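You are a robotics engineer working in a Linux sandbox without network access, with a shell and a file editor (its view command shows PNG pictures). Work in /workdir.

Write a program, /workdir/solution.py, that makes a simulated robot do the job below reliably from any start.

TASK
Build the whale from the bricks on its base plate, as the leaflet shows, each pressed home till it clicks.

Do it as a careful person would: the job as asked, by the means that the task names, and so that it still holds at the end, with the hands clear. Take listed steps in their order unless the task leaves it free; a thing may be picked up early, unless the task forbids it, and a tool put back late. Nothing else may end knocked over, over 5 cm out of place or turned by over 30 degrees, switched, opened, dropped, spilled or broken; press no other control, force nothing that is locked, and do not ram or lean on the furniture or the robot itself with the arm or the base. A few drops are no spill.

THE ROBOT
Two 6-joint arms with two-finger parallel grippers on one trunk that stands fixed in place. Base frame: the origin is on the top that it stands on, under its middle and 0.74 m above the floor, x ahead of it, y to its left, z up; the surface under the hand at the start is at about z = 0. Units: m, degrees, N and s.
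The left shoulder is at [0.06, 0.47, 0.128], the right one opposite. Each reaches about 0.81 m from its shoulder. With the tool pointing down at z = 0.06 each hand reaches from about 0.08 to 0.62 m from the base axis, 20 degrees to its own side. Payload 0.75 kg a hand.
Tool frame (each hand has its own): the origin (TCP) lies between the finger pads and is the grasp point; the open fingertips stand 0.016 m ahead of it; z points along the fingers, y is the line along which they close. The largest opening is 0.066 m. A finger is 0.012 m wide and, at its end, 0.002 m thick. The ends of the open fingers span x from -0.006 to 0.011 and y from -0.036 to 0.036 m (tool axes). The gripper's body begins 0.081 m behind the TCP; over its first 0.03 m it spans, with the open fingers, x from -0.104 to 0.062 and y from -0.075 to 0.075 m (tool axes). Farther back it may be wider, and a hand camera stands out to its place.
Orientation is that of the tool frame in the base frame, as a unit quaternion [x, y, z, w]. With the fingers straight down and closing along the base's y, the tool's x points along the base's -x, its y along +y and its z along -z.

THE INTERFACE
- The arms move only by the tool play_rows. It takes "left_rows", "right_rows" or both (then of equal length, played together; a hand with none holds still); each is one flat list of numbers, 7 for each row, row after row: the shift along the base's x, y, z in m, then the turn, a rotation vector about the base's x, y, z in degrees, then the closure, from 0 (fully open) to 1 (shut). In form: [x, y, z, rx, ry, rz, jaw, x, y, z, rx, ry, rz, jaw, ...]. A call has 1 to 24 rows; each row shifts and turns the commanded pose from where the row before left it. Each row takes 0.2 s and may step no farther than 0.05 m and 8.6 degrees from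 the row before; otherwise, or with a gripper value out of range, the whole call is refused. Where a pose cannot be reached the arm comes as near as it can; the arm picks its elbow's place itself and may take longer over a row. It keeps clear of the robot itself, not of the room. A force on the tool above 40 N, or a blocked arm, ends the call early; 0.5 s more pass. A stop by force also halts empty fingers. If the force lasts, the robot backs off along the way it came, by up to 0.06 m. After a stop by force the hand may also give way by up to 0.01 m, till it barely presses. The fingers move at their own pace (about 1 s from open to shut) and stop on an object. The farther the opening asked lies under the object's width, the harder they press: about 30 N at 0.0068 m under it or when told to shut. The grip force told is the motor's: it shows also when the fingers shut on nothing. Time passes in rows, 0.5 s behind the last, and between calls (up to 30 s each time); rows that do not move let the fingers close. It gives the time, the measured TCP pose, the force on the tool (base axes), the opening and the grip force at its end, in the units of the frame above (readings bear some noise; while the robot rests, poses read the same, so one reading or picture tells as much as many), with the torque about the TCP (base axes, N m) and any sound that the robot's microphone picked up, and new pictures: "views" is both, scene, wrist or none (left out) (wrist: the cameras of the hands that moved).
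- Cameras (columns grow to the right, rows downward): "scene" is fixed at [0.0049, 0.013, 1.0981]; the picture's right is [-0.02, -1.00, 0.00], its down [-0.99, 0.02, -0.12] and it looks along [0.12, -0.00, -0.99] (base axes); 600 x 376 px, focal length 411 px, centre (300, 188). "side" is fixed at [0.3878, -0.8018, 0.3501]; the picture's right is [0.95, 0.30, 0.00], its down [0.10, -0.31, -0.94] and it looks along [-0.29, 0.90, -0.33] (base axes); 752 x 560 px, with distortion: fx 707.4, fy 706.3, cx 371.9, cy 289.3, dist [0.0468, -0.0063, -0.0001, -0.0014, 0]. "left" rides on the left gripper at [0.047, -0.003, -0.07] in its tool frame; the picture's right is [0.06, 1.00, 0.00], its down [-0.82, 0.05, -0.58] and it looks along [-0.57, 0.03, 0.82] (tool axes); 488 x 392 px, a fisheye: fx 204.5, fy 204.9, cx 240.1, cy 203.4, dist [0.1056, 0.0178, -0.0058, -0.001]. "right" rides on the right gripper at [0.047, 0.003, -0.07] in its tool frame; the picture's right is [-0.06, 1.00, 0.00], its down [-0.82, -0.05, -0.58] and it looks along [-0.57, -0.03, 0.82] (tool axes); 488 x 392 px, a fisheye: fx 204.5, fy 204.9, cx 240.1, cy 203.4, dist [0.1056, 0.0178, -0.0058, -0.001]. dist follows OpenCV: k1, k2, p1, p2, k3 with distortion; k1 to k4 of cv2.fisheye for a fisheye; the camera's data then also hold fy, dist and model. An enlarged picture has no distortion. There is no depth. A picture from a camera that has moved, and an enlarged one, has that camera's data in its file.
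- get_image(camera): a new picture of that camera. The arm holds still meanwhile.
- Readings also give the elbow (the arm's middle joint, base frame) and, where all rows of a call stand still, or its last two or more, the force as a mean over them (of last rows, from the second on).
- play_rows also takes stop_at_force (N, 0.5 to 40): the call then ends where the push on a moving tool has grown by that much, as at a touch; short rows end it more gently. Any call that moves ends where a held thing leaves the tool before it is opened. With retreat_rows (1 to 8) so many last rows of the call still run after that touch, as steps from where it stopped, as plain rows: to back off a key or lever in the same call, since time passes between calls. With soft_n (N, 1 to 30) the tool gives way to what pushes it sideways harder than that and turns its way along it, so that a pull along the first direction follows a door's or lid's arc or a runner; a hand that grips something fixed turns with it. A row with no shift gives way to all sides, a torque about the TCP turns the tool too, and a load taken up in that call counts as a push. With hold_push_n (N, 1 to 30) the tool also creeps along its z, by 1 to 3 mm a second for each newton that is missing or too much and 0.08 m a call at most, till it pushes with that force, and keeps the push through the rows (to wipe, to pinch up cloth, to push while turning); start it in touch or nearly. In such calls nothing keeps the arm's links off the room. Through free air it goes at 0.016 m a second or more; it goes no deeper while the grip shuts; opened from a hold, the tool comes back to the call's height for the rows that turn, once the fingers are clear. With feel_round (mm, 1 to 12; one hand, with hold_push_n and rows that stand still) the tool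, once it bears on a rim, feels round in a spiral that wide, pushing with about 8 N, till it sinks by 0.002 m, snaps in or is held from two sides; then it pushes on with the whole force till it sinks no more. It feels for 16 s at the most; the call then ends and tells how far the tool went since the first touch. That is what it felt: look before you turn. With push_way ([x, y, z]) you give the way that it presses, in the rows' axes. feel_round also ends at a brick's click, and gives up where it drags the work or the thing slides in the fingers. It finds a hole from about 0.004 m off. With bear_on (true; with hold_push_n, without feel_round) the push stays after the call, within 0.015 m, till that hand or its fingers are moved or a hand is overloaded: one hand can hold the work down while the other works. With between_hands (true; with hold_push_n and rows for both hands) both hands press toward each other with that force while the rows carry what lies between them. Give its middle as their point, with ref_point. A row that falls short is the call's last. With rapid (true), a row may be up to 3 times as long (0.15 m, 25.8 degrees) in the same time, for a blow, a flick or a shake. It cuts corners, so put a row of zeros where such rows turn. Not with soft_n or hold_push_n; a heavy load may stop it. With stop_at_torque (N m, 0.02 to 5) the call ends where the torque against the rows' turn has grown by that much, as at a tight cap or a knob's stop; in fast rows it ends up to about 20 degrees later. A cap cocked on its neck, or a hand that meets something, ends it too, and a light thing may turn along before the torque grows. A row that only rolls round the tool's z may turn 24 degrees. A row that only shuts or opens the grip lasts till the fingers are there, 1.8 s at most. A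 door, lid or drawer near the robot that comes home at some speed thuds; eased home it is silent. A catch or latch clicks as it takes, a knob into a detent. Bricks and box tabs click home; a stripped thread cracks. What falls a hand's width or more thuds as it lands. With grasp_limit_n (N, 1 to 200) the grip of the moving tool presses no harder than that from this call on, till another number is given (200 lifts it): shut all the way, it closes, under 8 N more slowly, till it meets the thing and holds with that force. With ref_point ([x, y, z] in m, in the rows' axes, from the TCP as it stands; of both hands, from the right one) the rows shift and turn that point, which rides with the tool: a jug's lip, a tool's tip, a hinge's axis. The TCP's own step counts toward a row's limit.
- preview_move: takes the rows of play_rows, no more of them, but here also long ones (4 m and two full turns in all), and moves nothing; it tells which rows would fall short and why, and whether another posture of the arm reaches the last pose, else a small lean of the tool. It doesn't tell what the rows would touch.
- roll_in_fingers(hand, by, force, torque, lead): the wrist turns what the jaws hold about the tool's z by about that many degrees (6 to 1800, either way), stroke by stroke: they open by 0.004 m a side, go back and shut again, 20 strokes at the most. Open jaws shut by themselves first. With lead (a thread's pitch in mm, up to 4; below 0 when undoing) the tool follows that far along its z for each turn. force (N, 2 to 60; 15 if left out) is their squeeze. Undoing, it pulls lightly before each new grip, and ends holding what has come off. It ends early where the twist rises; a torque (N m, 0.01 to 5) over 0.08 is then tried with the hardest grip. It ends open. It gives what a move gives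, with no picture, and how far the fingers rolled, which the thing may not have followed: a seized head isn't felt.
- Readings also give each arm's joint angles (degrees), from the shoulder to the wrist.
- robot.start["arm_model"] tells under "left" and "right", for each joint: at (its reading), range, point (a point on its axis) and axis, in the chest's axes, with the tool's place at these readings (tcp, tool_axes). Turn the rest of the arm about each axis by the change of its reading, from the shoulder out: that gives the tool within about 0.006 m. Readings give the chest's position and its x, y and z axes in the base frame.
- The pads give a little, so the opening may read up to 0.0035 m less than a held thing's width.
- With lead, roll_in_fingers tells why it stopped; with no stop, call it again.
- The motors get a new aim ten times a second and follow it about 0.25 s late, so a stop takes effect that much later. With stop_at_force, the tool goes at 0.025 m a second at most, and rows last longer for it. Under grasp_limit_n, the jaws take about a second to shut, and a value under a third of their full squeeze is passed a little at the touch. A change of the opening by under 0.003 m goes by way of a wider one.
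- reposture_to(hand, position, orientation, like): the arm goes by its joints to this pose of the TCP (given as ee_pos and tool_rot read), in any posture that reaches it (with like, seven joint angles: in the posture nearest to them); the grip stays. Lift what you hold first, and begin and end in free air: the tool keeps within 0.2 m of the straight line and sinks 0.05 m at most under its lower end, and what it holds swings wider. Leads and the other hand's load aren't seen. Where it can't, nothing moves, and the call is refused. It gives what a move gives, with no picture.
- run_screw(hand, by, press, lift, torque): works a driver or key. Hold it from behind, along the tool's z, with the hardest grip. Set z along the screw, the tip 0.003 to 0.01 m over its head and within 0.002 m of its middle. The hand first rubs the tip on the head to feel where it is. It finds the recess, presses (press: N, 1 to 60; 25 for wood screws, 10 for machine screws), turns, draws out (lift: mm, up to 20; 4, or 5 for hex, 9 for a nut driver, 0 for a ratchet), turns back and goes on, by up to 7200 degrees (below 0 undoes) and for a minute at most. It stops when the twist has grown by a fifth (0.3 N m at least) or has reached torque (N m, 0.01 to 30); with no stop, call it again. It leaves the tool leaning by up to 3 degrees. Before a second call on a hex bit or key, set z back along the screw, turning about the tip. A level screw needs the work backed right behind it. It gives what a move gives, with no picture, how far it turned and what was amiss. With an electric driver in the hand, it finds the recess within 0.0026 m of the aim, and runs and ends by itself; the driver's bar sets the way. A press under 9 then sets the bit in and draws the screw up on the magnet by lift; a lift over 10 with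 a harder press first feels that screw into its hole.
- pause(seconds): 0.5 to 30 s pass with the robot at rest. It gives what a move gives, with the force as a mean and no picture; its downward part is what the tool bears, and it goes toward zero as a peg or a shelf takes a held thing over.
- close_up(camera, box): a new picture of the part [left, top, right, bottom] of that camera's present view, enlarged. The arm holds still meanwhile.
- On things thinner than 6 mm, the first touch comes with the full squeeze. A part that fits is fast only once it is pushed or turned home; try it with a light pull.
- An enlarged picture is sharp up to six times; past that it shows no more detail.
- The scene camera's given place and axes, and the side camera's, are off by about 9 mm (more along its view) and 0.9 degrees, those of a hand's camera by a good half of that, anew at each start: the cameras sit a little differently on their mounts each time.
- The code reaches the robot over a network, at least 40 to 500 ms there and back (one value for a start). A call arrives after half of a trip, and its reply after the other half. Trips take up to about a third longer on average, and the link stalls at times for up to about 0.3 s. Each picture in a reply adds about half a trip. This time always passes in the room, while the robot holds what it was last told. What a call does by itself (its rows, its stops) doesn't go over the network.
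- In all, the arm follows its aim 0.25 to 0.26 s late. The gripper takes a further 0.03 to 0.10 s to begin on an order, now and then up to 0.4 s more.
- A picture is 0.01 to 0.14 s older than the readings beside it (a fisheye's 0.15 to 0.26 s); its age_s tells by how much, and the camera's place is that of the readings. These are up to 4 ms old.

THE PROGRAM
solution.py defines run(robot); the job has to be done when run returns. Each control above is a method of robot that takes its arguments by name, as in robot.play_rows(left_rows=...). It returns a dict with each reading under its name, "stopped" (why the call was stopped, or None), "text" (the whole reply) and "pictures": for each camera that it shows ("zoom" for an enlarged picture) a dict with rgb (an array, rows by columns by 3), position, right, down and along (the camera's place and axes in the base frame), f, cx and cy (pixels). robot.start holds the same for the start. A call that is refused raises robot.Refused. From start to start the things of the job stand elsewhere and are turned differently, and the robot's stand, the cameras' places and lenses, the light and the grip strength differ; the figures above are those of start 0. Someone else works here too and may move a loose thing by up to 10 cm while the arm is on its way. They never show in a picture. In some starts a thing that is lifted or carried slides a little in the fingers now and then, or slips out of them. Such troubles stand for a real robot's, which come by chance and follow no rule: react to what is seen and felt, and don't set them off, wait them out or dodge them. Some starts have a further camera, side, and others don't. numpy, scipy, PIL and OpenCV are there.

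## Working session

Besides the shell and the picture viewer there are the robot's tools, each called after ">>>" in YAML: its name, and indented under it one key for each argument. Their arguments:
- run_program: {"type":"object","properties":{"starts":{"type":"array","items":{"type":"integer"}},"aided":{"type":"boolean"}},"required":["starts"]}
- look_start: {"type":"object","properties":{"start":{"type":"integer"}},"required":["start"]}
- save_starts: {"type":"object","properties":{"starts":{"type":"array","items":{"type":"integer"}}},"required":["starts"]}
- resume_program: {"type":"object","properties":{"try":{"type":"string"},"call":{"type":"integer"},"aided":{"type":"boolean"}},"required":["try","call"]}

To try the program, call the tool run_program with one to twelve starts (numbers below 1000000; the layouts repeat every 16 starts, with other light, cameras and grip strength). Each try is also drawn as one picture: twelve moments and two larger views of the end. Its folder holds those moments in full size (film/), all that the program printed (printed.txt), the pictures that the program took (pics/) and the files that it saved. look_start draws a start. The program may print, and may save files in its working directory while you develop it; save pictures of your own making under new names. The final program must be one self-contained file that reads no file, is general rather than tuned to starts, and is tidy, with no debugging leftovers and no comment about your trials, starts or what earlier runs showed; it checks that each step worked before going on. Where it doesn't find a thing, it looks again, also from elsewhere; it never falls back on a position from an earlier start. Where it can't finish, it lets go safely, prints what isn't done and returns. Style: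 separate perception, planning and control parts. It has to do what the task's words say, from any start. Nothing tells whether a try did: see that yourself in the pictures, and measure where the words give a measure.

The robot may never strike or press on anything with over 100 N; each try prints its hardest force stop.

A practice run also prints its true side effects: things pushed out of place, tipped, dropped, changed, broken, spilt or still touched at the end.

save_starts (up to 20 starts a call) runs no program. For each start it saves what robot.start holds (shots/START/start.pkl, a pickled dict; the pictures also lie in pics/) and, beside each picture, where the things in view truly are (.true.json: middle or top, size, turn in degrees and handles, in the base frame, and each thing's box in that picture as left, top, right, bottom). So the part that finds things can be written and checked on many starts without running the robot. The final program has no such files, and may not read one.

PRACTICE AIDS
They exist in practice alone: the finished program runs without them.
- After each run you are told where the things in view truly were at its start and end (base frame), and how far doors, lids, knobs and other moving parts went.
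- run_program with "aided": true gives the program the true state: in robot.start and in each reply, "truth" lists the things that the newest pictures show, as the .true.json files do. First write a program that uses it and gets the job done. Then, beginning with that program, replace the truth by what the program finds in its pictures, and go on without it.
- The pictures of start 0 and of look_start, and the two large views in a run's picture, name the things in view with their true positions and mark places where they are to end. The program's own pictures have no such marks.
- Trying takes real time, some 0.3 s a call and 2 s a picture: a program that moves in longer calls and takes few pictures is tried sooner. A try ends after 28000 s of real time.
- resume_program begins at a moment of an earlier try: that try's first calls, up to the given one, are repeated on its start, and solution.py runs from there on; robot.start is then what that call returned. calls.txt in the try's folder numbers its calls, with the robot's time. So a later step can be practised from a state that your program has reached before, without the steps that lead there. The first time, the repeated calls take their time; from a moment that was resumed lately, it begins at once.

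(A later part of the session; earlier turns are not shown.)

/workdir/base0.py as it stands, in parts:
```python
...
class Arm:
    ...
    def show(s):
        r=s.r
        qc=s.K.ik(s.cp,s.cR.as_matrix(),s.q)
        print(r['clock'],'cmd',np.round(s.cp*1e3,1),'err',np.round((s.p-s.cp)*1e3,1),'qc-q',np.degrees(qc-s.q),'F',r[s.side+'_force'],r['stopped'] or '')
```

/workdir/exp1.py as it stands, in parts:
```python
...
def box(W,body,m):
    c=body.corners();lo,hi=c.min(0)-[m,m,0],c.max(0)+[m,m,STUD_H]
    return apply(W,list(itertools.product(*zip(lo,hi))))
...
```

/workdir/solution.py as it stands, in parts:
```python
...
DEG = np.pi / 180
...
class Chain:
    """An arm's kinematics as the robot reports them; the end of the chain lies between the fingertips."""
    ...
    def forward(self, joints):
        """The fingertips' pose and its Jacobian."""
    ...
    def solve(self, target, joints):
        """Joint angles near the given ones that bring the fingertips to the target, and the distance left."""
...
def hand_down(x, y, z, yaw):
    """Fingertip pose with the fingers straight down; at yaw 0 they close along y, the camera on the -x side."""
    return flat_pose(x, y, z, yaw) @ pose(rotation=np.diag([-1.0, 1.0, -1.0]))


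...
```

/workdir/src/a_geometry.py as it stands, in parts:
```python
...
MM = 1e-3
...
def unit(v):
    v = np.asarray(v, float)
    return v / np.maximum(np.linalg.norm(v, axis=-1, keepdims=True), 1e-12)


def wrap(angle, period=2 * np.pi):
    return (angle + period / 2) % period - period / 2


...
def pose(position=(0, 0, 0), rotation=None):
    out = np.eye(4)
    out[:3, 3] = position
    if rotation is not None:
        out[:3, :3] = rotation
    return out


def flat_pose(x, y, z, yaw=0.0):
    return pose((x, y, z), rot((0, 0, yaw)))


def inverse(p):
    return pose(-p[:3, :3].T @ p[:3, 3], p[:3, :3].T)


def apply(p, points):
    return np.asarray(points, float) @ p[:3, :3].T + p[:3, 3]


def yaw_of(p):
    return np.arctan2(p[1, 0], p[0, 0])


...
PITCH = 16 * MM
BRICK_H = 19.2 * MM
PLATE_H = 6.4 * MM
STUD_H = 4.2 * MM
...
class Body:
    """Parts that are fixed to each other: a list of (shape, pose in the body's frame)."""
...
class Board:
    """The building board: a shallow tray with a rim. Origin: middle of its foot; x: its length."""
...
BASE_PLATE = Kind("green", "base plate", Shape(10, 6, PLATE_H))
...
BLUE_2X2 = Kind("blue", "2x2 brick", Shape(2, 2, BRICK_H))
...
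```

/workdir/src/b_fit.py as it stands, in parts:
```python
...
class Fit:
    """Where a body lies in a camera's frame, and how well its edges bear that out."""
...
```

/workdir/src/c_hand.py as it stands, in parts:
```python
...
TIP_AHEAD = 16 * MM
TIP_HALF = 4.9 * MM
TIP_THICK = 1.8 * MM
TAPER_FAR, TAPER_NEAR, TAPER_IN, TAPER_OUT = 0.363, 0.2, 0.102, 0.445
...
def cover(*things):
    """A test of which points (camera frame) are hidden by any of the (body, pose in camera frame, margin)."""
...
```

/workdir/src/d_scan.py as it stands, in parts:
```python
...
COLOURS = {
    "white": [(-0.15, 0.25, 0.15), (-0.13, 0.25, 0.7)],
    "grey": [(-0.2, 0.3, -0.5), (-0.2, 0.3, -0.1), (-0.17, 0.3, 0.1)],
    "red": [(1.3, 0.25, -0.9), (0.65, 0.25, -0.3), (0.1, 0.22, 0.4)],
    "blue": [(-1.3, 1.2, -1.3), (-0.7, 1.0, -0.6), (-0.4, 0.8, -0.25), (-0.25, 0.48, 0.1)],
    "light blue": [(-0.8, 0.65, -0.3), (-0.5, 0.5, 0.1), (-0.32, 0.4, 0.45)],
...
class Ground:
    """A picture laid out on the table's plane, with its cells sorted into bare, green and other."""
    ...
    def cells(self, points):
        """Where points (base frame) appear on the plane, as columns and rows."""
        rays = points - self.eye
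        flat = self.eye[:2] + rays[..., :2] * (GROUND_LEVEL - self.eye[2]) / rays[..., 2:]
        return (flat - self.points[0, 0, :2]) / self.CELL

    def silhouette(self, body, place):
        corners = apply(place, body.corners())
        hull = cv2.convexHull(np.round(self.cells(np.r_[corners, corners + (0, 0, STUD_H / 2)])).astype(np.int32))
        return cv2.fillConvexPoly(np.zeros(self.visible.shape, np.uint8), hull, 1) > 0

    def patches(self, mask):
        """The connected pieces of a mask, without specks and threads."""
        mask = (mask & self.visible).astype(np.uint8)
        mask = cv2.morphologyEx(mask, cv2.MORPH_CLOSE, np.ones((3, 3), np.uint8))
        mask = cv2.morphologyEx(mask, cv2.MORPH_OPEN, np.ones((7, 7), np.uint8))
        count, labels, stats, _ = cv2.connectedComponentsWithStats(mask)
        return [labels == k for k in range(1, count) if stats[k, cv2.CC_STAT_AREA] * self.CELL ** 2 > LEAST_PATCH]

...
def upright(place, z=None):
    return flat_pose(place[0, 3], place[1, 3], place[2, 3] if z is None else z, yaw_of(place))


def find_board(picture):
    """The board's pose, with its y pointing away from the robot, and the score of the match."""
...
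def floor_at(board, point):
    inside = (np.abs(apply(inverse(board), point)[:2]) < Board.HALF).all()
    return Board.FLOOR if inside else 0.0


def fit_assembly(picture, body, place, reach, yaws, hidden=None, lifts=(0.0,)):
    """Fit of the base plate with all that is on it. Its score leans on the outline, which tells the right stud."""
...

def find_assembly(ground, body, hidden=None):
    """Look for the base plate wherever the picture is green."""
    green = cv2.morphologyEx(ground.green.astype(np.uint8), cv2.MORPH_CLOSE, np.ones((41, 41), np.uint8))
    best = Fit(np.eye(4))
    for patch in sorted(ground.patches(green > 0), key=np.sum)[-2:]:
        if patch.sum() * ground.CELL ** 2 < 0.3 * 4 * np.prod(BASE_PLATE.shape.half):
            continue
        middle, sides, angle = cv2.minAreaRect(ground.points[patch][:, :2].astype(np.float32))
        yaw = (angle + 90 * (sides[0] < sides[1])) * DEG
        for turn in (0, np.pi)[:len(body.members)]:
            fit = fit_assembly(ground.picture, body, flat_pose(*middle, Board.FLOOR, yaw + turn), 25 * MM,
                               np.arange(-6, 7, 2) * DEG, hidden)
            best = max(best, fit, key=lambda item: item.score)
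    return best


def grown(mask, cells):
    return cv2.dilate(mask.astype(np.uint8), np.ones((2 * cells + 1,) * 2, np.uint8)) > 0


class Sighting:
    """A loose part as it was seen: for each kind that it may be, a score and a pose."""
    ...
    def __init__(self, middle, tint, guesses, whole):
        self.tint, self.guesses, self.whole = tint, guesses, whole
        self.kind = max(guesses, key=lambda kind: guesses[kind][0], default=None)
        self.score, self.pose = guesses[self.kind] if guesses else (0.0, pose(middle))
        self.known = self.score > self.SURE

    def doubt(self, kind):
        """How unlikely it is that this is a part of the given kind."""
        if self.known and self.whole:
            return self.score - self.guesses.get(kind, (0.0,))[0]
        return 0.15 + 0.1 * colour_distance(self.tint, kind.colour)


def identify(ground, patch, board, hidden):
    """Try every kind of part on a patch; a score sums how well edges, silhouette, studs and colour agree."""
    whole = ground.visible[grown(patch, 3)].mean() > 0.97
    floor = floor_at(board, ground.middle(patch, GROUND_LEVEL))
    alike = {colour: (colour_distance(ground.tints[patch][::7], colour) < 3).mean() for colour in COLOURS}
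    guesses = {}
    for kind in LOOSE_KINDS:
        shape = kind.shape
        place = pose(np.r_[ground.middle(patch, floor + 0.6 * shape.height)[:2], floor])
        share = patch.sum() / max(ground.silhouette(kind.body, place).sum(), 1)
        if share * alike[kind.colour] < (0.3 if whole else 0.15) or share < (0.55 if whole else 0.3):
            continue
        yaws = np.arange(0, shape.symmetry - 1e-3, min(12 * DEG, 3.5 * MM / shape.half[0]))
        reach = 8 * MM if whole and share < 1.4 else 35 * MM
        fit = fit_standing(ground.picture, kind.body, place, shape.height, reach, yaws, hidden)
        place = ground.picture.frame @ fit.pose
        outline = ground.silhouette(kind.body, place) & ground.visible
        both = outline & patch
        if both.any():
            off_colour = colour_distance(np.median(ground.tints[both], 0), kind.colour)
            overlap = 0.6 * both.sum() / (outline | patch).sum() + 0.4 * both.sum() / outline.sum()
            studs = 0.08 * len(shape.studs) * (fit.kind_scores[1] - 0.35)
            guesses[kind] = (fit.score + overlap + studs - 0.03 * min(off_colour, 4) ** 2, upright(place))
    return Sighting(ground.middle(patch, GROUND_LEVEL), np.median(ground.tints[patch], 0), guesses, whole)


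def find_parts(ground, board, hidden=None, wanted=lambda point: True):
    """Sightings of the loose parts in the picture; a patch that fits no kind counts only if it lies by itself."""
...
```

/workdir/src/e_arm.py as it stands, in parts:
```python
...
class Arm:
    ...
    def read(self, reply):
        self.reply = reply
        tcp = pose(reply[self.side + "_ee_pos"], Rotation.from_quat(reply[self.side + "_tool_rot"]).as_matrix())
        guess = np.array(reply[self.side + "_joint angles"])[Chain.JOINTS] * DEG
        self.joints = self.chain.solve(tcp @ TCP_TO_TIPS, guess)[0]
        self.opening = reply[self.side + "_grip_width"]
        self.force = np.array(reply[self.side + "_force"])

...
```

```bash
cd /workdir && ls runs | tr '\n' ' '; grep -l -i "click" runs/*/printed.txt; r=$(grep -l -i click runs/*/printed.txt | tail -1); d=$(dirname $r); sed -n '/^def extra/,$p' $d/solution.py | cut -c1-220; tail -25 $r | cut -c1-220
```

```text
002_start10 003_start1 003_start14 003_start2 003_start3 004_start1 004_start3 005_start2 006_start2 007_start2 007_start4 008_start2 009_start13 009_start2 009_start5 010_start2 011_start2 011_start4 012_start2 013_start2 014_start1 014_start2 014_start3 014_start4 015_start2 015_start4 016_start4 017_start16 017_start18 017_start20 017_start21 017_start22 017_start24 017_start26 017_start28 017_start29 017_start31 runs/010_start2/printed.txt
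def extra(r): return [l for l in r['text'].split('\n') if not l.startswith(('left','right','chest','clock'))]
def run(robot):
    a=Arm(robot,'left');o=Arm(robot,'right');T=robot.start['truth']
    o.move(hand_down(.3,-.45,.2,0))
    a.move(hand_down(.28,.2,.1,0)); calib_fingers(a)
    base,B=tr(T,'base');asm=single(base);a.set_opening(.066)
    B=survey_base(a,asm,B)
    try:
        sh,W=tr(T,'white two-by-four')
        H=pick(a,sh,W,.009)
        H,B,S=bring(a,sh,H,asm,B,flat_pose(.032,0,PLATE_H))
        for h in (.012,.008,.0065,.0055):
            a.move(B@S@pose((0,0,h))@inverse(H),step=.008);H,B,e=see(a,sh,H,asm,B,S)
        a.move(B@S@pose((0,0,.002))@inverse(H),step=.008);H,B,e=see(a,sh,H,asm,B,S)
        for k in range(10):
            r=a.play([[0,0,-.006,0,0,0,1]]+a.still(1));print(r['stopped'],extra(r));H,B,e=see(a,sh,H,asm,B,S)
    finally: pickle.dump(LOG,open('log.pkl','wb'))
 see 0.69 0.70 rel [-0.07 -0.93  5.35] [-0.42 -0.43  0.22] | slip [-0.03  0.01 -0.06] [-0.01 -0.12  0.01] B [293.82   1.57   7.84] 175.5 F [-0.9  2.4  1.9]
 see 0.69 0.69 rel [-0.94 -0.39  4.32] [-0.25 -0.17 -0.11] | slip [ 0.    0.01 -0.02] [-0.02  0.    0.03] B [293.95   1.5    8.08] 175.5 F [ 4.3 -8.7  2.4]
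 see 0.69 0.70 rel [-0.92 -0.45  4.31] [-0.18 -0.07 -0.01] | slip [-0.01 -0.    0.01] [ 0.01 -0.01 -0.  ] B [293.95   1.44   8.14] 175.5 F [ 5.6 -9.8  0.6]
 see 0.68 0.70 rel [ 0.45 -0.03  4.16] [-0.28  0.02  0.04] | slip [-0.03 -0.   -0.01] [-0.04 -0.02 -0.03] B [293.58   1.34   8.23] 175.5 F [ 4.8 -9.4 -0.8]
 see 0.69 0.69 rel [-0.02 -0.07  3.56] [ 0.62  0.23 -0.05] | slip [-0.03 -0.02  0.03] [ 0.13 -0.08 -0.01] B [293.12  -0.17   8.25] 175.1 F [ 3.7 -8.8  2. ]
None []
 see 0.67 0.69 rel [-0.03 -0.09  3.46] [ 1.09  0.48 -0.04] | slip [ 0.    0.01 -0.  ] [-0.07 -0.01  0.01] B [293.48  -1.14   8.15] 175.1 F [ 1.5 -6.8  6.9]
None []
 see 0.67 0.68 rel [-0.05 -0.08  3.31] [ 1.47  0.71 -0.01] | slip [-0.01  0.01  0.  ] [-0.04  0.02 -0.02] B [293.98  -1.28   8.17] 175.1 F [ 1.4 -4.4  9.9]
None []
 see 0.67 0.68 rel [-0.07 -0.06  3.08] [1.99 1.   0.02] | slip [ 0.   -0.01  0.02] [ 0.06 -0.   -0.02] B [294.43  -2.84   8.34] 175.1 F [-0.6  0.7 13. ]
None []
 see 0.65 0.68 rel [-0.11 -0.03  2.92] [ 2.44  1.18 -0.  ] | slip [0.02 0.01 0.02] [0.03 0.07 0.02] B [295.43  -4.47   8.15] 175.2 F [-1.1  0.7 16.8]
None []
 see 0.67 0.67 rel [0.08 0.02 1.15] [ 2.63  0.37 -0.05] | slip [ 0.37  0.02 -0.26] [-0.1   1.01  0.04] B [296.02  -5.69   8.04] 175.2 F [-0.1  0.3 20.6]
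None []
 see 0.67 0.68 rel [0.12 0.01 0.95] [ 2.61 -0.05 -0.02] | slip [ 0.24  0.15 -0.22] [-0.47  0.73 -0.06] B [296.71  -7.09   7.91] 175.3 F [-1.6  2.3 24.4]
None []
 see 0.66 0.69 rel [0.11 0.09 0.67] [ 1.81 -0.05 -0.05] | slip [ 0.13  0.32 -0.47] [-1.32  0.3  -0.05] B [297.76  -8.61   7.98] 175.5 F [-1.6  2.9 29.2]
None []
 see 0.67 0.68 rel [0.09 0.09 0.62] [ 1.7  -0.03 -0.05] | slip [ 0.06  0.19 -0.24] [-0.6   0.25 -0.05] B [298.66 -10.2    7.92] 175.6 F [-3.   4.  32.3]
None ['heard: click']
 see 0.71 0.67 rel [0.07 0.05 0.24] [ 0.46  0.03 -0.06] | slip [ 0.13  0.43 -0.72] [-1.77  0.26  0.02] B [299.25 -11.34   8.08] 175.7 F [-2.4  4.1 36.3]
None []
 see 0.69 0.67 rel [0.09 0.02 0.24] [ 0.39 -0.01 -0.06] | slip [ 0.13  0.15 -0.4 ] [-0.62  0.38 -0.  ] B [300.24 -13.52   7.93] 175.8 F [-4.4  7.5 38.6]
```

```bash
cd /workdir
python3 -c "
from dev import *
S=pickle.load(open('shots/0/start.pkl','rb'))
for s in ('left','right'):
    c=Chain(S,s);print(c.points*1e3,c.axes,c.limits/DEG,sep='\n');t=c.forward(c.home)[0];p=c.points
    print(np.linalg.norm(p[2]-p[1]),np.linalg.norm(p[4]-p[2]),np.linalg.norm(t[:3,3]-p[4]))
    for r in (.12,.145,.2,.4,.55,.58):
        for z in (.01,.1): print(r,z,c.solve(hand_down(.06+r,p[1,1],z,0),c.home)[0]/DEG)
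    break
print(S.keys());print(S['text'][-600:])
"; cat runs/010_start2/calls.txt | head -30 | cut -c1-200
```

```text
[[ 59.81 470.12  80.  ]
 [ 59.81 470.12 128.  ]
 [145.84 406.66 414.6 ]
 [306.78 287.92 415.6 ]
 [387.31 228.65 416.  ]
 [385.41 229.95 311.3 ]]
[[ 0.    0.   -1.  ]
 [ 0.59  0.8   0.  ]
 [ 0.59  0.8   0.  ]
 [-0.8   0.59 -0.  ]
 [ 0.59  0.8   0.  ]
 [ 0.02 -0.01  1.  ]]
[[-175.  175.]
 [-104.   70.]
 [   2.  178.]
 [-175.  175.]
 [-105.  126.]
 [-175.  175.]]
0.3058885581384175 0.2999925499074935 0.2157475883288266
0.12 0.01 [  0.01 -33.41 161.6    0.    51.87  -0.06]
0.12 0.1 [  0.01 -45.59 148.05   0.    77.6   -0.06]
0.145 0.01 [  0.02 -26.52 157.64   0.    48.94  -0.05]
0.145 0.1 [  0.02 -39.12 145.1    0.    74.08  -0.06]
0.2 0.01 [  0.02 -14.25 148.07   0.    46.24  -0.05]
0.2 0.1 [  0.02 -26.34 137.35   0.    69.05  -0.05]
0.4 0.01 [  0.02  18.5  105.53   0.    56.02  -0.05]
0.4 0.1 [ 0.02 11.03 97.5   0.   71.52 -0.05]
0.55 0.01 [ 0.02 46.22 56.66  0.   77.17 -0.05]
0.55 0.1 [ 0.02 43.76 43.91  0.   92.39 -0.05]
0.58 0.01 [ 0.02 55.57 38.8   0.   85.69 -0.05]
0.58 0.1 [  0.02  56.86  19.28   0.   103.91  -0.05]
dict_keys(['stopped', 'text', 'clock', 'left_ee_pos', 'left_tool_rot', 'left_force', 'left_moment', 'left_grip_width', 'left_gripper_force', 'left_joint angles', 'left_elbow', 'right_ee_pos', 'right_tool_rot', 'right_force', 'right_moment', 'right_grip_width', 'right_gripper_force', 'right_joint angles', 'right_elbow', 'chest position', 'chest axes', 'pictures', 'arm_model'])
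e: [0.0, -0.2, 0.0]
left_moment: [0.0, 0.03, 0.0]
left_grip_width: 0.0662
left_gripper_force: 0.1
left_joint angles: [36.4, 9.2, 0.0, 80.5, 0.0, 91.5, 36.3]
left_elbow: [0.148, 0.4028, 0.4148]
right_ee_pos: [0.3475, -0.046, 0.2144]
right_tool_rot: [-0.005, 1.0, -0.01, -0.008]
right_force: [-0.3, -0.4, -0.7]
right_moment: [0.01, -0.02, 0.0]
right_grip_width: 0.0662
right_gripper_force: 0.0
right_joint angles: [55.8, 37.2, 0.0, 36.7, 0.2, 107.5, 55.2]
right_elbow: [0.1888, -0.2819, 0.3283]
chest position: [0.0, 0.0001, 0.128]
chest axes: [[1.0, 0.0004, 0.0], [-0.0004, 1.0, 0.0], [0.0, 0.0, 1.0]]
1 1.5 s play_rows
2 3.4 s play_rows
3 4.4 s play_rows
4 5.4 s play_rows
5 5.5 s close_up
6 6.8 s play_rows
7 7.8 s play_rows
8 7.9 s close_up
9 9.5 s play_rows
10 10.8 s play_rows
11 11.8 s play_rows
12 11.9 s close_up
13 14.1 s play_rows
14 15.5 s play_rows
15 16.5 s play_rows
16 16.6 s close_up
17 18.6 s play_rows
18 20.7 s play_rows
19 22.7 s play_rows
20 23.9 s play_rows
21 24.0 s close_up
22 25.7 s play_rows
23 25.8 s close_up
24 27.4 s play_rows
25 28.4 s play_rows
26 29.4 s play_rows
27 30.6 s play_rows
28 31.6 s play_rows
29 31.8 s close_up
30 33.1 s play_rows
```

```bash
cd /workdir && python3 - <<'EOF'
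import re
s=open('src/d_scan.py').read()
old=s[s.index('def find_assembly'):s.index('def grown')]
new='''def find_assembly(ground, body, last, hidden=None):
    """Look for the base plate where it was last and wherever the picture is green."""
    green = cv2.morphologyEx(ground.green.astype(np.uint8), cv2.MORPH_CLOSE, np.ones((41, 41), np.uint8))
    places, heading = ([], 0.0) if last is None else ([last], yaw_of(last))
    for patch in sorted(ground.patches(green > 0), key=np.sum)[-2:]:
        if patch.sum() * ground.CELL ** 2 > 0.25 * 4 * np.prod(BASE_PLATE.shape.half):
            middle, sides, angle = cv2.minAreaRect(ground.points[patch][:, :2].astype(np.float32))
            yaw = (angle + 90 * (sides[0] < sides[1])) * DEG
            places.append(flat_pose(*middle, Board.FLOOR, heading + wrap(yaw - heading, np.pi)))
    fits = [fit_assembly(ground.picture, body, place, 25 * MM, np.arange(-6, 7, 2) * DEG, hidden, (-6 * MM, 6 * MM))
            for place in places]
    return max(fits, key=lambda fit: fit.score, default=Fit(np.eye(4)))


'''
s=s.replace(old,new)
s=s.replace('''    def silhouette(self, body, place):''','''    def shows_bare(self, point):
        """Whether the picture shows that nothing lies at that point."""
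        column, row = np.round(self.cells(point)).astype(int)
        window = self.bare[max(row - 6, 0):max(row + 7, 0), max(column - 6, 0):max(column + 7, 0)]
        return window.sum() > 0.9 * 13 ** 2

    def silhouette(self, body, place):''')
s=s.replace('''        self.known = self.score > self.SURE

    def doubt(self, kind):
        """How unlikely it is that this is a part of the given kind."""
        if self.known and self.whole:
''','''        self.known = self.score > self.SURE
        self.inspected = False

    def distance(self, point):
        return np.linalg.norm(self.pose[:2, 3] - point[:2])

    def doubt(self, kind):
        """How unlikely it is that this is a part of the given kind."""
        if self.inspected:
            return 0.0 if self.known and self.kind is kind else np.inf
        if self.known and self.whole:
''')
s=s.replace("off_colour, 4) ** 2, upright(place))","off_colour, 4) ** 2, place)")
open('src/d_scan.py','w').write(s)
EOF
cat > src/e_table.py <<'EOF'


# =============================================================================
# Perception: the map of the table
# =============================================================================

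FAIR_FIT = 0.42


class Table:
    """What is known of the table: the board, the base plate with the steps done on it, and the loose parts.

    The cameras disagree by some millimetres, so the whole map is shifted onto the view of the hand at work.
    """

    SAME_PLACE = 22 * MM

    def __init__(self):
        self.board = self.base = self.overview = None
        self.built, self.loose = [], []
        self.scene_shift = np.eye(4)
        self.slack = 55 * MM

    @property
    def assembly(self):
        return Body([(BASE_PLATE.shape, np.eye(4))] + [(step.kind.shape, step.seat) for step in self.built])

    def standing(self, place):
        """The pose of a thing that stands flat on whatever is under that place."""
        return upright(place, floor_at(self.board, place[:3, 3]))

    def candidates(self, kind):
        return sorted((part for part in self.loose if part.doubt(kind) < 0.7), key=lambda part: part.doubt(kind))

    def see_from_above(self, picture):
        """Take stock from the overhead picture."""
        picture.frame = self.scene_shift @ picture.frame
        board, score = find_board(picture)
        if score < FAIR_FIT:
            return
        self.board = upright(board, 0.0)
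        fit = find_assembly(Ground(picture), self.assembly, self.base)
        hidden = None
        if fit.score > FAIR_FIT:
            self.base = self.standing(picture.frame @ fit.pose)
            hidden = cover((self.assembly, fit.pose, 3 * MM))
        self.overview = Ground(picture, hidden)
        self._update(self.overview, find_parts(self.overview, self.board, hidden))
        log("scene board %.2f %s base %.2f %s" % (score, show(self.board), fit.score, show(self.base)), self.loose)  #DBG

    def see_base(self, picture, covers):
        """The fit of the base plate in a hand camera's picture, or None."""
        hidden = cover(*covers)
        fit = find_assembly(Ground(picture, hidden), self.assembly, self.base, hidden)
        shot("base", picture, (self.assembly, fit))  #DBG
        return fit if fit.score > FAIR_FIT else None

    def see_from_hand(self, picture, covers, middle, radius, base_fit=None):
        """Take stock of what a hand camera shows round `middle`. Returns the sightings, nearest first."""
        base = inverse(picture.frame) @ self.base if base_fit is None else base_fit.pose
        hidden = cover(*covers, (self.assembly, base, 4 * MM))
        ground = Ground(picture, hidden, [middle[:2] - radius - 0.06, middle[:2] + radius + 0.06])
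        sightings = find_parts(ground, self.board, hidden, lambda point: np.linalg.norm((point - middle)[:2]) < radius)
        sightings.sort(key=lambda part: part.distance(middle))
        seen = [(part.kind, part.pose) for part in sightings if part.known and part.whole]
        if base_fit is not None:
            seen.insert(0, (BASE_PLATE, picture.frame @ base))
        self.register(seen)
        self._update(ground, sightings)
        shot("scan", picture, *[(p.kind.body, Fit(inverse(picture.frame) @ p.pose, p.score)) for p in sightings if p.kind])  #DBG
        log("scan", sightings)  #DBG
        return sightings

    def register(self, seen):
        """Shift the map by the step that most of the seen (kind, pose) pairs agree on; a long one needs more."""
        mapped = [(part.kind, part.pose) for part in self.loose if part.known] + [(BASE_PLATE, self.base)]
        steps = np.array([(place - old)[:2, 3] for kind, place in seen for other, old in mapped
                          if other.colour == kind.colour]).reshape(-1, 2)
        agree = np.linalg.norm(steps[:, None] - steps, axis=2) < 8 * MM
        merit = agree.sum(1) - np.linalg.norm(steps, axis=1) / self.slack
        if len(steps) and merit.max() > 0:
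            shift = pose(np.r_[steps[agree[merit.argmax()]][0], 0])
            log("shift", shift[:2, 3] / MM, agree[merit.argmax()].sum())  #DBG
            self.board, self.base, self.scene_shift = shift @ self.board, shift @ self.base, shift @ self.scene_shift
            for part in self.loose:
                part.pose = shift @ part.pose
            self.slack = 16 * MM
        if seen and seen[0][0] is BASE_PLATE:
            self.base = self.standing(seen[0][1])

    def _update(self, ground, sightings):
        self.loose = [part for part in self.loose if not ground.shows_bare(part.pose[:3, 3] + (0, 0, PLATE_H))]
        for sighting in sightings:
            others = [part for part in self.loose if part.distance(sighting.pose[:3, 3]) > self.SAME_PLACE]
            if sighting.whole or len(others) == len(self.loose):
                self.loose = others + [sighting]

    def forget(self, part):
        self.loose = [other for other in self.loose if other is not part]

    def note(self, kind, place):
        """A part has been put down there."""
        self.loose.append(Sighting(place[:3, 3], np.array(COLOURS[kind.colour][1]), {kind: (2.0, place)}, True))
EOF
cat > src/f_plan.py <<'EOF'


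# =============================================================================
# Planning: what is in the way
# =============================================================================

LOOSE_TOP = Board.FLOOR + BRICK_H + STUD_H
HEADROOM = 12 * MM


def hand_down(x, y, z, yaw):
    """Fingertip pose with the fingers straight down; at yaw 0 they close along y, the camera on the -x side."""
    return flat_pose(x, y, z, yaw) @ pose(rotation=np.diag([-1.0, 1.0, -1.0]))


def hand_yaw(tips):
    return np.arctan2(-tips[0, 1], tips[1, 1])


def raised(place, height):
    return pose((0, 0, height)) @ place


def hand_points(opening):
    """Points on the outside of the hand, in the fingertips' frame."""
    half = [(x, opening / 2 + TIP_THICK + TAPER_OUT * h, -h)
            for h in np.array([0, 3, 6, 10, 15, 22, 32, 45, 60]) * MM
            for x in (-TIP_HALF - TAPER_FAR * h, 0, TIP_HALF + TAPER_NEAR * h)]
    half += [(x, min(opening / 2, PITCH + 3 * MM), 0) for x in (-TIP_HALF, TIP_HALF)]
    half += [(0.062, 0.02, -0.074), (0.035, 0.02, -0.074), (0.062, 0.03, -0.097), (0.025, 0.075, -0.097),
             (-0.025, 0.075, -0.097), (-0.06, 0.035, -0.097), (-0.104, 0.025, -0.097), (-0.104, 0.0, -0.097)]
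    return np.r_[half, np.multiply(half, (1, -1, 1))]


def foot_points(shape):
    """Points round the foot of a part."""
    ring = shape.outline
    if shape.form != "round":
        ring = np.concatenate([np.linspace(p, q, int(np.linalg.norm(q - p) / (6 * MM)), endpoint=False)
                               for p, q in zip(ring, np.roll(ring, 1, 0))])
    return np.c_[ring, np.zeros(len(ring))]


class Obstacles:
    """Upright boxes with rounded corners that stand on the table: (pose, half sizes, corner radius, top)."""

    def __init__(self, boxes):
        places, halves, radii, tops = zip(*boxes)
        self.back = np.array([inverse(upright(place))[:2] for place in places])
        self.half, self.radius, self.top = np.array(halves), np.array(radii), np.array(tops)

    def gaps(self, points):
        """Sideways distance of each point from each box."""
        beyond = np.abs(np.einsum("nij,...j->...ni", self.back[..., :2], points[..., :2]) + self.back[..., 3])
        beyond -= self.half
        return np.linalg.norm(np.maximum(beyond, 0), axis=-1) + np.minimum(beyond.max(-1), 0) - self.radius

    def room(self, points):
        """The least clearance of a set of points; height above a box counts for more than distance from it."""
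        return np.maximum(self.gaps(points), 3 * (points[..., 2:] - self.top)).min((-1, -2))

    def lift_over(self, points, margin):
        """How far a set of points has to rise to pass over all boxes that are nearer than the margin."""
        return np.where(self.gaps(points) < margin, self.top - points[..., 2:], -1.0).max((-1, -2))


def part_box(shape, place):
    radius = shape.half[0] if shape.form == "round" else 0.0
    return place, shape.half - radius, radius, place[2, 3] + shape.height + STUD_H


def assembly_boxes(table):
    return [part_box(shape, table.base @ seat) for shape, seat in table.assembly.members]


def low_obstacles(table, reaches, apart_from=None):
    """The whale, the loose parts, the board's rim and the feet of the arms."""
    boxes = assembly_boxes(table)
    for part in table.loose:
        if part is not apart_from:
            shape = part.kind.shape if part.known else BLUE_2X2.shape
            boxes.append(part_box(shape, table.standing(part.pose)))
    for axis, sign in itertools.product((0, 1), (-1, 1)):
        middle, half = np.zeros(3), Board.HALF.copy()
        middle[axis], half[axis] = sign * (half[axis] - Board.RIM_WIDTH / 2), Board.RIM_WIDTH / 2
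        boxes.append((table.board @ pose(middle), half, 0.0, Board.RIM_TOP))
    return Obstacles(boxes + [(pose(reach.shoulder), (0, 0), 0.1, 0.015) for reach in reaches])


def tall_obstacles(table, reaches):
    """The leaflet, which leans back behind the board, the robot's mast and the columns of its arms."""
    boxes = [(np.eye(4), (0, 0), 0.05, 0.075), (np.eye(4), (0, 0), 0.028, 1.0)]
    boxes += [(pose(reach.shoulder), (0, 0), 0.068, 0.18) for reach in reaches]
    for top in np.arange(0.02, 0.29, 0.02):
        front = Board.HALF[1] + 14 * MM + 0.5 * (top - 0.01)
        boxes.append((table.board @ pose((0, front + 0.1, 0)), (0.26, 0.1), 0.0, top))
    return Obstacles(boxes)


class Reach:
    """Where an arm can hold its hand upright."""

    MOST_TWIST = 163 * DEG
    NEAREST = 0.125

    def __init__(self, chain):
        self.shoulder = chain.shoulder
        wrist = chain.points[4]
        self.length = np.linalg.norm(chain.points[2] - self.shoulder) + np.linalg.norm(wrist - chain.points[2])
        self.hand = np.linalg.norm(chain.tool[:3, 3] - wrist) + TIP_AHEAD

    def bearing(self, point):
        return np.arctan2(point[..., 1] - self.shoulder[1], point[..., 0] - self.shoulder[0])

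    def spare(self, point):
        """How much farther the arm could stretch with the fingertips at that point; below 0 where it can't."""
        radius = np.linalg.norm((point - self.shoulder)[..., :2], axis=-1)
        farthest = np.sqrt(np.maximum(self.length ** 2 - (point[..., 2] + self.hand - self.shoulder[2]) ** 2, 0))
        return np.where(radius < self.NEAREST, -1.0, farthest - radius)

    def twist(self, tips):
        return wrap(hand_yaw(tips) - self.bearing(tips[:3, 3]))

    def towards(self, point, spare):
        """The point, or the nearest one to it that the arm reaches with so much to spare."""
        out = (point - self.shoulder) * (1, 1, 0)
        return point + unit(out) * min(self.spare(point) - spare, 0) if np.linalg.norm(out) > self.NEAREST else point


# =============================================================================
# Planning: grasps, places to put a part down, and routes
# =============================================================================

class Grasp:
    """A way to take a part: the fingertips' pose in its frame. Only a `centred` grasp serves to seat it."""

    OPENINGS = np.array([46, 42, 38]) * MM

    def __init__(self, tips, centred):
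        self.tips, self.centred = tips, centred
        self.opening = self.OPENINGS[0]

    def fit_in(self, place, obstacles):
        """Choose the opening that leaves most room on both sides of the fingers, and return that room."""
        rooms = [min(obstacles.room(apply(place @ self.tips, hand_points(opening))), opening / 2 - PITCH)
                 for opening in self.OPENINGS]
        self.opening = self.OPENINGS[np.argmax(rooms)]
        return max(rooms)


def grasps_of(shape):
    """Across the part's width: in its middle, else nearer to an end, higher up, or askew on a round part."""
    level = shape.height - 11 * MM if shape.height > PLATE_H else 2.4 * MM
    turns = np.arange(0, 360, 90 if shape.columns == 2 and shape.form != "slope" else 180) * DEG
    grasps = [Grasp(hand_down(0, 0, level, turn), True) for turn in turns]
    end = (shape.columns - 2) * PITCH * 0.4
    for turn in turns:
        if shape.form == "round":
            grasps += [Grasp(hand_down(0, 0, level, turn + skew * DEG), False) for skew in (22.5, 45, 67.5)]
        if shape.height > PLATE_H:
            grasps.append(Grasp(hand_down(-7 * MM * (shape.form == "slope"), 0, shape.height - 4 * MM, turn), False))
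        if end:
            grasps += [Grasp(hand_down(along, 0, level, turn), False) for along in (-end, end)]
    return grasps


class Planner:
    """Weighs the ways to do a step. A cost is infinite where a thing can't be done."""

    LEAST_ROOM = 2.0 * MM
    HOVER = 35 * MM

    def __init__(self, table, reaches):
        self.table, self.reaches = table, reaches
        self.low, self.tall = low_obstacles(table, reaches), tall_obstacles(table, reaches)

    def strain(self, reach, tips):
        """The cost of working with the hand there: for a stretched arm, a twisted wrist and tall things close by."""
        spare = reach.spare(raised(tips, 25 * MM)[:3, 3])
        twist = abs(reach.twist(tips))
        if spare < 3 * MM or twist > reach.MOST_TWIST:
            return np.inf
        room = self.tall.room(apply(tips, hand_points(Grasp.OPENINGS[0])))
        if room < 2 * MM:
            return np.inf
        return 3 * max(1 - spare / (55 * MM), 0) ** 2 + 0.1 * twist + 1.5 * max(1 - room / (30 * MM), 0) ** 2

    def seating(self, reach, step, grip):
        """The cost of seating a part that is held at `grip` (fingertips in its frame), and the seat's best turn."""
        options = []
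        for turn in np.arange(0, 2 * np.pi - 1e-3, step.kind.shape.symmetry):
            seat = step.seat @ flat_pose(0, 0, 0, turn)
            if abs((inverse(step.seat) @ seat @ grip)[1, 1]) > 0.9:
                options.append((self.strain(reach, self.table.base @ seat @ grip), seat))
        return min(options, key=lambda option: option[0], default=(np.inf, step.seat))

    def best_seater(self, step):
        """The least cost of seating the step's part, and the arm that has it."""
        grasps = [grasp for grasp in grasps_of(step.kind.shape) if grasp.centred]
        return min(((self.seating(reach, step, grasp.tips)[0], reach) for reach in self.reaches for grasp in grasps),
                   key=lambda option: option[0])

    def taking(self, reach, grasp, place, obstacles, wanted_room=LEAST_ROOM):
        cost = self.strain(reach, place @ grasp.tips)
        if cost == np.inf:
            return cost
        room = grasp.fit_in(place, obstacles)
        return cost + 2 * max(1 - room / (6 * MM), 0) ** 2 if room >= wanted_room else np.inf

    def fetching(self, step, part, reaches, relay_cost, wanted_room):
        """The best way to take the part: (arm's reach, grasp, whether it goes straight to its seat), or None."""
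        obstacles = low_obstacles(self.table, self.reaches, part)
        place = self.table.standing(part.pose)
        by_relay = relay_cost + self.best_seater(step)[0]
        best, best_cost = None, np.inf
        for reach in reaches:
            for grasp in grasps_of(step.kind.shape):
                direct = self.seating(reach, step, grasp.tips)[0] if grasp.centred else np.inf
                cost = min(direct, by_relay + 0.5 * (not grasp.centred))
                cost += self.taking(reach, grasp, place, obstacles, wanted_room)
                if cost < best_cost:
                    best, best_cost = (reach, grasp, direct <= by_relay), cost
        return best

    def viewpoint(self, point, reaches):
        """The arm and hand pose for a look at whatever lies at that point."""
        options = []
        for reach, yaw in itertools.product(reaches, np.arange(-180, 180, 45) * DEG):
            for back in (0.0, 0.04, 0.08):
                at = np.r_[point[:2] - back * np.array([np.cos(yaw), np.sin(yaw)]), LOOSE_TOP + self.HOVER]
                tips = hand_down(*reach.towards(at, 15 * MM), yaw)
                options.append((self.strain(reach, tips) + 30 * np.linalg.norm((tips[:3, 3] - point)[:2]), reach, tips))
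        return min(options, key=lambda option: option[0])[1:]

    def free_spot(self, step, grip, giver, taker, origin):
        """Where the giver can put down a part that it holds at `grip` so that the taker can take it to its seat."""
        shape = step.kind.shape
        spots = np.array([(x, y, 0.0) for x in np.arange(0.04, 0.5, 0.012) for y in np.arange(-0.4, 0.41, 0.012)])
        spare = np.minimum(*(reach.spare(spots + (0, 0, 0.04)) for reach in (giver, taker)))
        room = np.minimum(self.low.room(spots[:, None]), self.tall.room(spots[:, None] + (0, 0, 0.1)) - 0.05)
        rough = (3 * np.maximum(1 - spare / (55 * MM), 0) ** 2 + np.linalg.norm((spots - origin)[:, :2], axis=1)
                 + 6 * np.maximum(1 - room / (shape.half[0] + 22 * MM), 0) ** 2)
        rough[(spare < 3 * MM) | (room < PITCH + 4 * MM)] = np.inf
        grasps = [grasp for grasp in grasps_of(shape) if grasp.centred
                  and self.seating(taker, step, grasp.tips)[0] < np.inf]
        best, best_cost = None, np.inf
        for index in np.argsort(rough)[:60:2]:
            for yaw in np.arange(0, 360, 30) * DEG:
                place = self.table.standing(flat_pose(*spots[index], yaw))
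                outline = np.r_[apply(place, foot_points(shape)), apply(place @ grip, hand_points(44 * MM))]
                room = self.low.room(outline)
                cost = (0.3 * rough[index] + self.strain(giver, place @ grip) + 6 * max(1 - room / (18 * MM), 0) ** 2)
                if room > 4 * MM and cost < best_cost:
                    cost += min((self.taking(taker, grasp, place, self.low) for grasp in grasps), default=0.0)
                    if cost < best_cost:
                        best, best_cost = place, cost
        return best

    def route(self, reach, start, goal, points):
        """Fingertip poses from start to goal, above all that is low and clear of all that is tall.

        `points` outline the hand and its load in the fingertips' frame.
        """
        ends = start[:3, 3], goal[:3, 3]
        twists = reach.twist(start), reach.twist(goal)
        whale = Obstacles(assembly_boxes(self.table))
        lowest = LOOSE_TOP + HEADROOM + points[:, 2].max()
        vias = [np.mean(ends, 0)] + [np.array([x, y, 0]) for x in np.arange(0.12, 0.4, 0.06)
                                     for y in reach.shoulder[1] * np.arange(0, 0.9, 0.125)]
        best, best_cost = None, np.inf
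        for via in vias:
            marks = np.r_[0, np.cumsum([np.linalg.norm((via - end)[:2]) for end in ends])] + (0, 1e-6, 2e-6)
            if marks[-1] > best_cost:
                continue
            count = int(max(marks[-1] / 0.02, abs(twists[1] - twists[0]) / (7 * DEG))) + 2
            way = np.linspace(0, marks[-1], count)
            path = np.array([np.interp(way, marks, values) for values in zip(ends[0], via, ends[1])]).T
            yaws = reach.bearing(path) + np.linspace(*twists, count)
            turned = np.array([apply(hand_down(x, y, 0, yaw), points) for (x, y, _), yaw in zip(path, yaws)])
            needed = np.maximum(whale.lift_over(turned, 12 * MM) + HEADROOM, lowest)
            needed = (needed - np.maximum(np.abs(way[:, None] - way) - 0.02, 0)).max(1)
            path[:, 2] = np.maximum(needed, np.linspace(ends[0][2], ends[1][2], count))
            room = self.tall.room(turned + path[:, None] * (0, 0, 1))
            wanted = np.minimum(30 * MM, np.minimum(room[0] + way / 2, room[-1] + way[::-1] / 2))
            cost = (marks[-1] + np.abs(np.diff(path[:, 2])).sum() + 20 * np.maximum(wanted - room, 0).max()
                    + 30 * np.maximum(2 * MM - reach.spare(path), 0).max())
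            if cost < best_cost:
                best, best_cost = [hand_down(*point, yaw) for point, yaw in zip(path, yaws)], cost
        return best + [goal]
EOF
```

```text
(no output)
```

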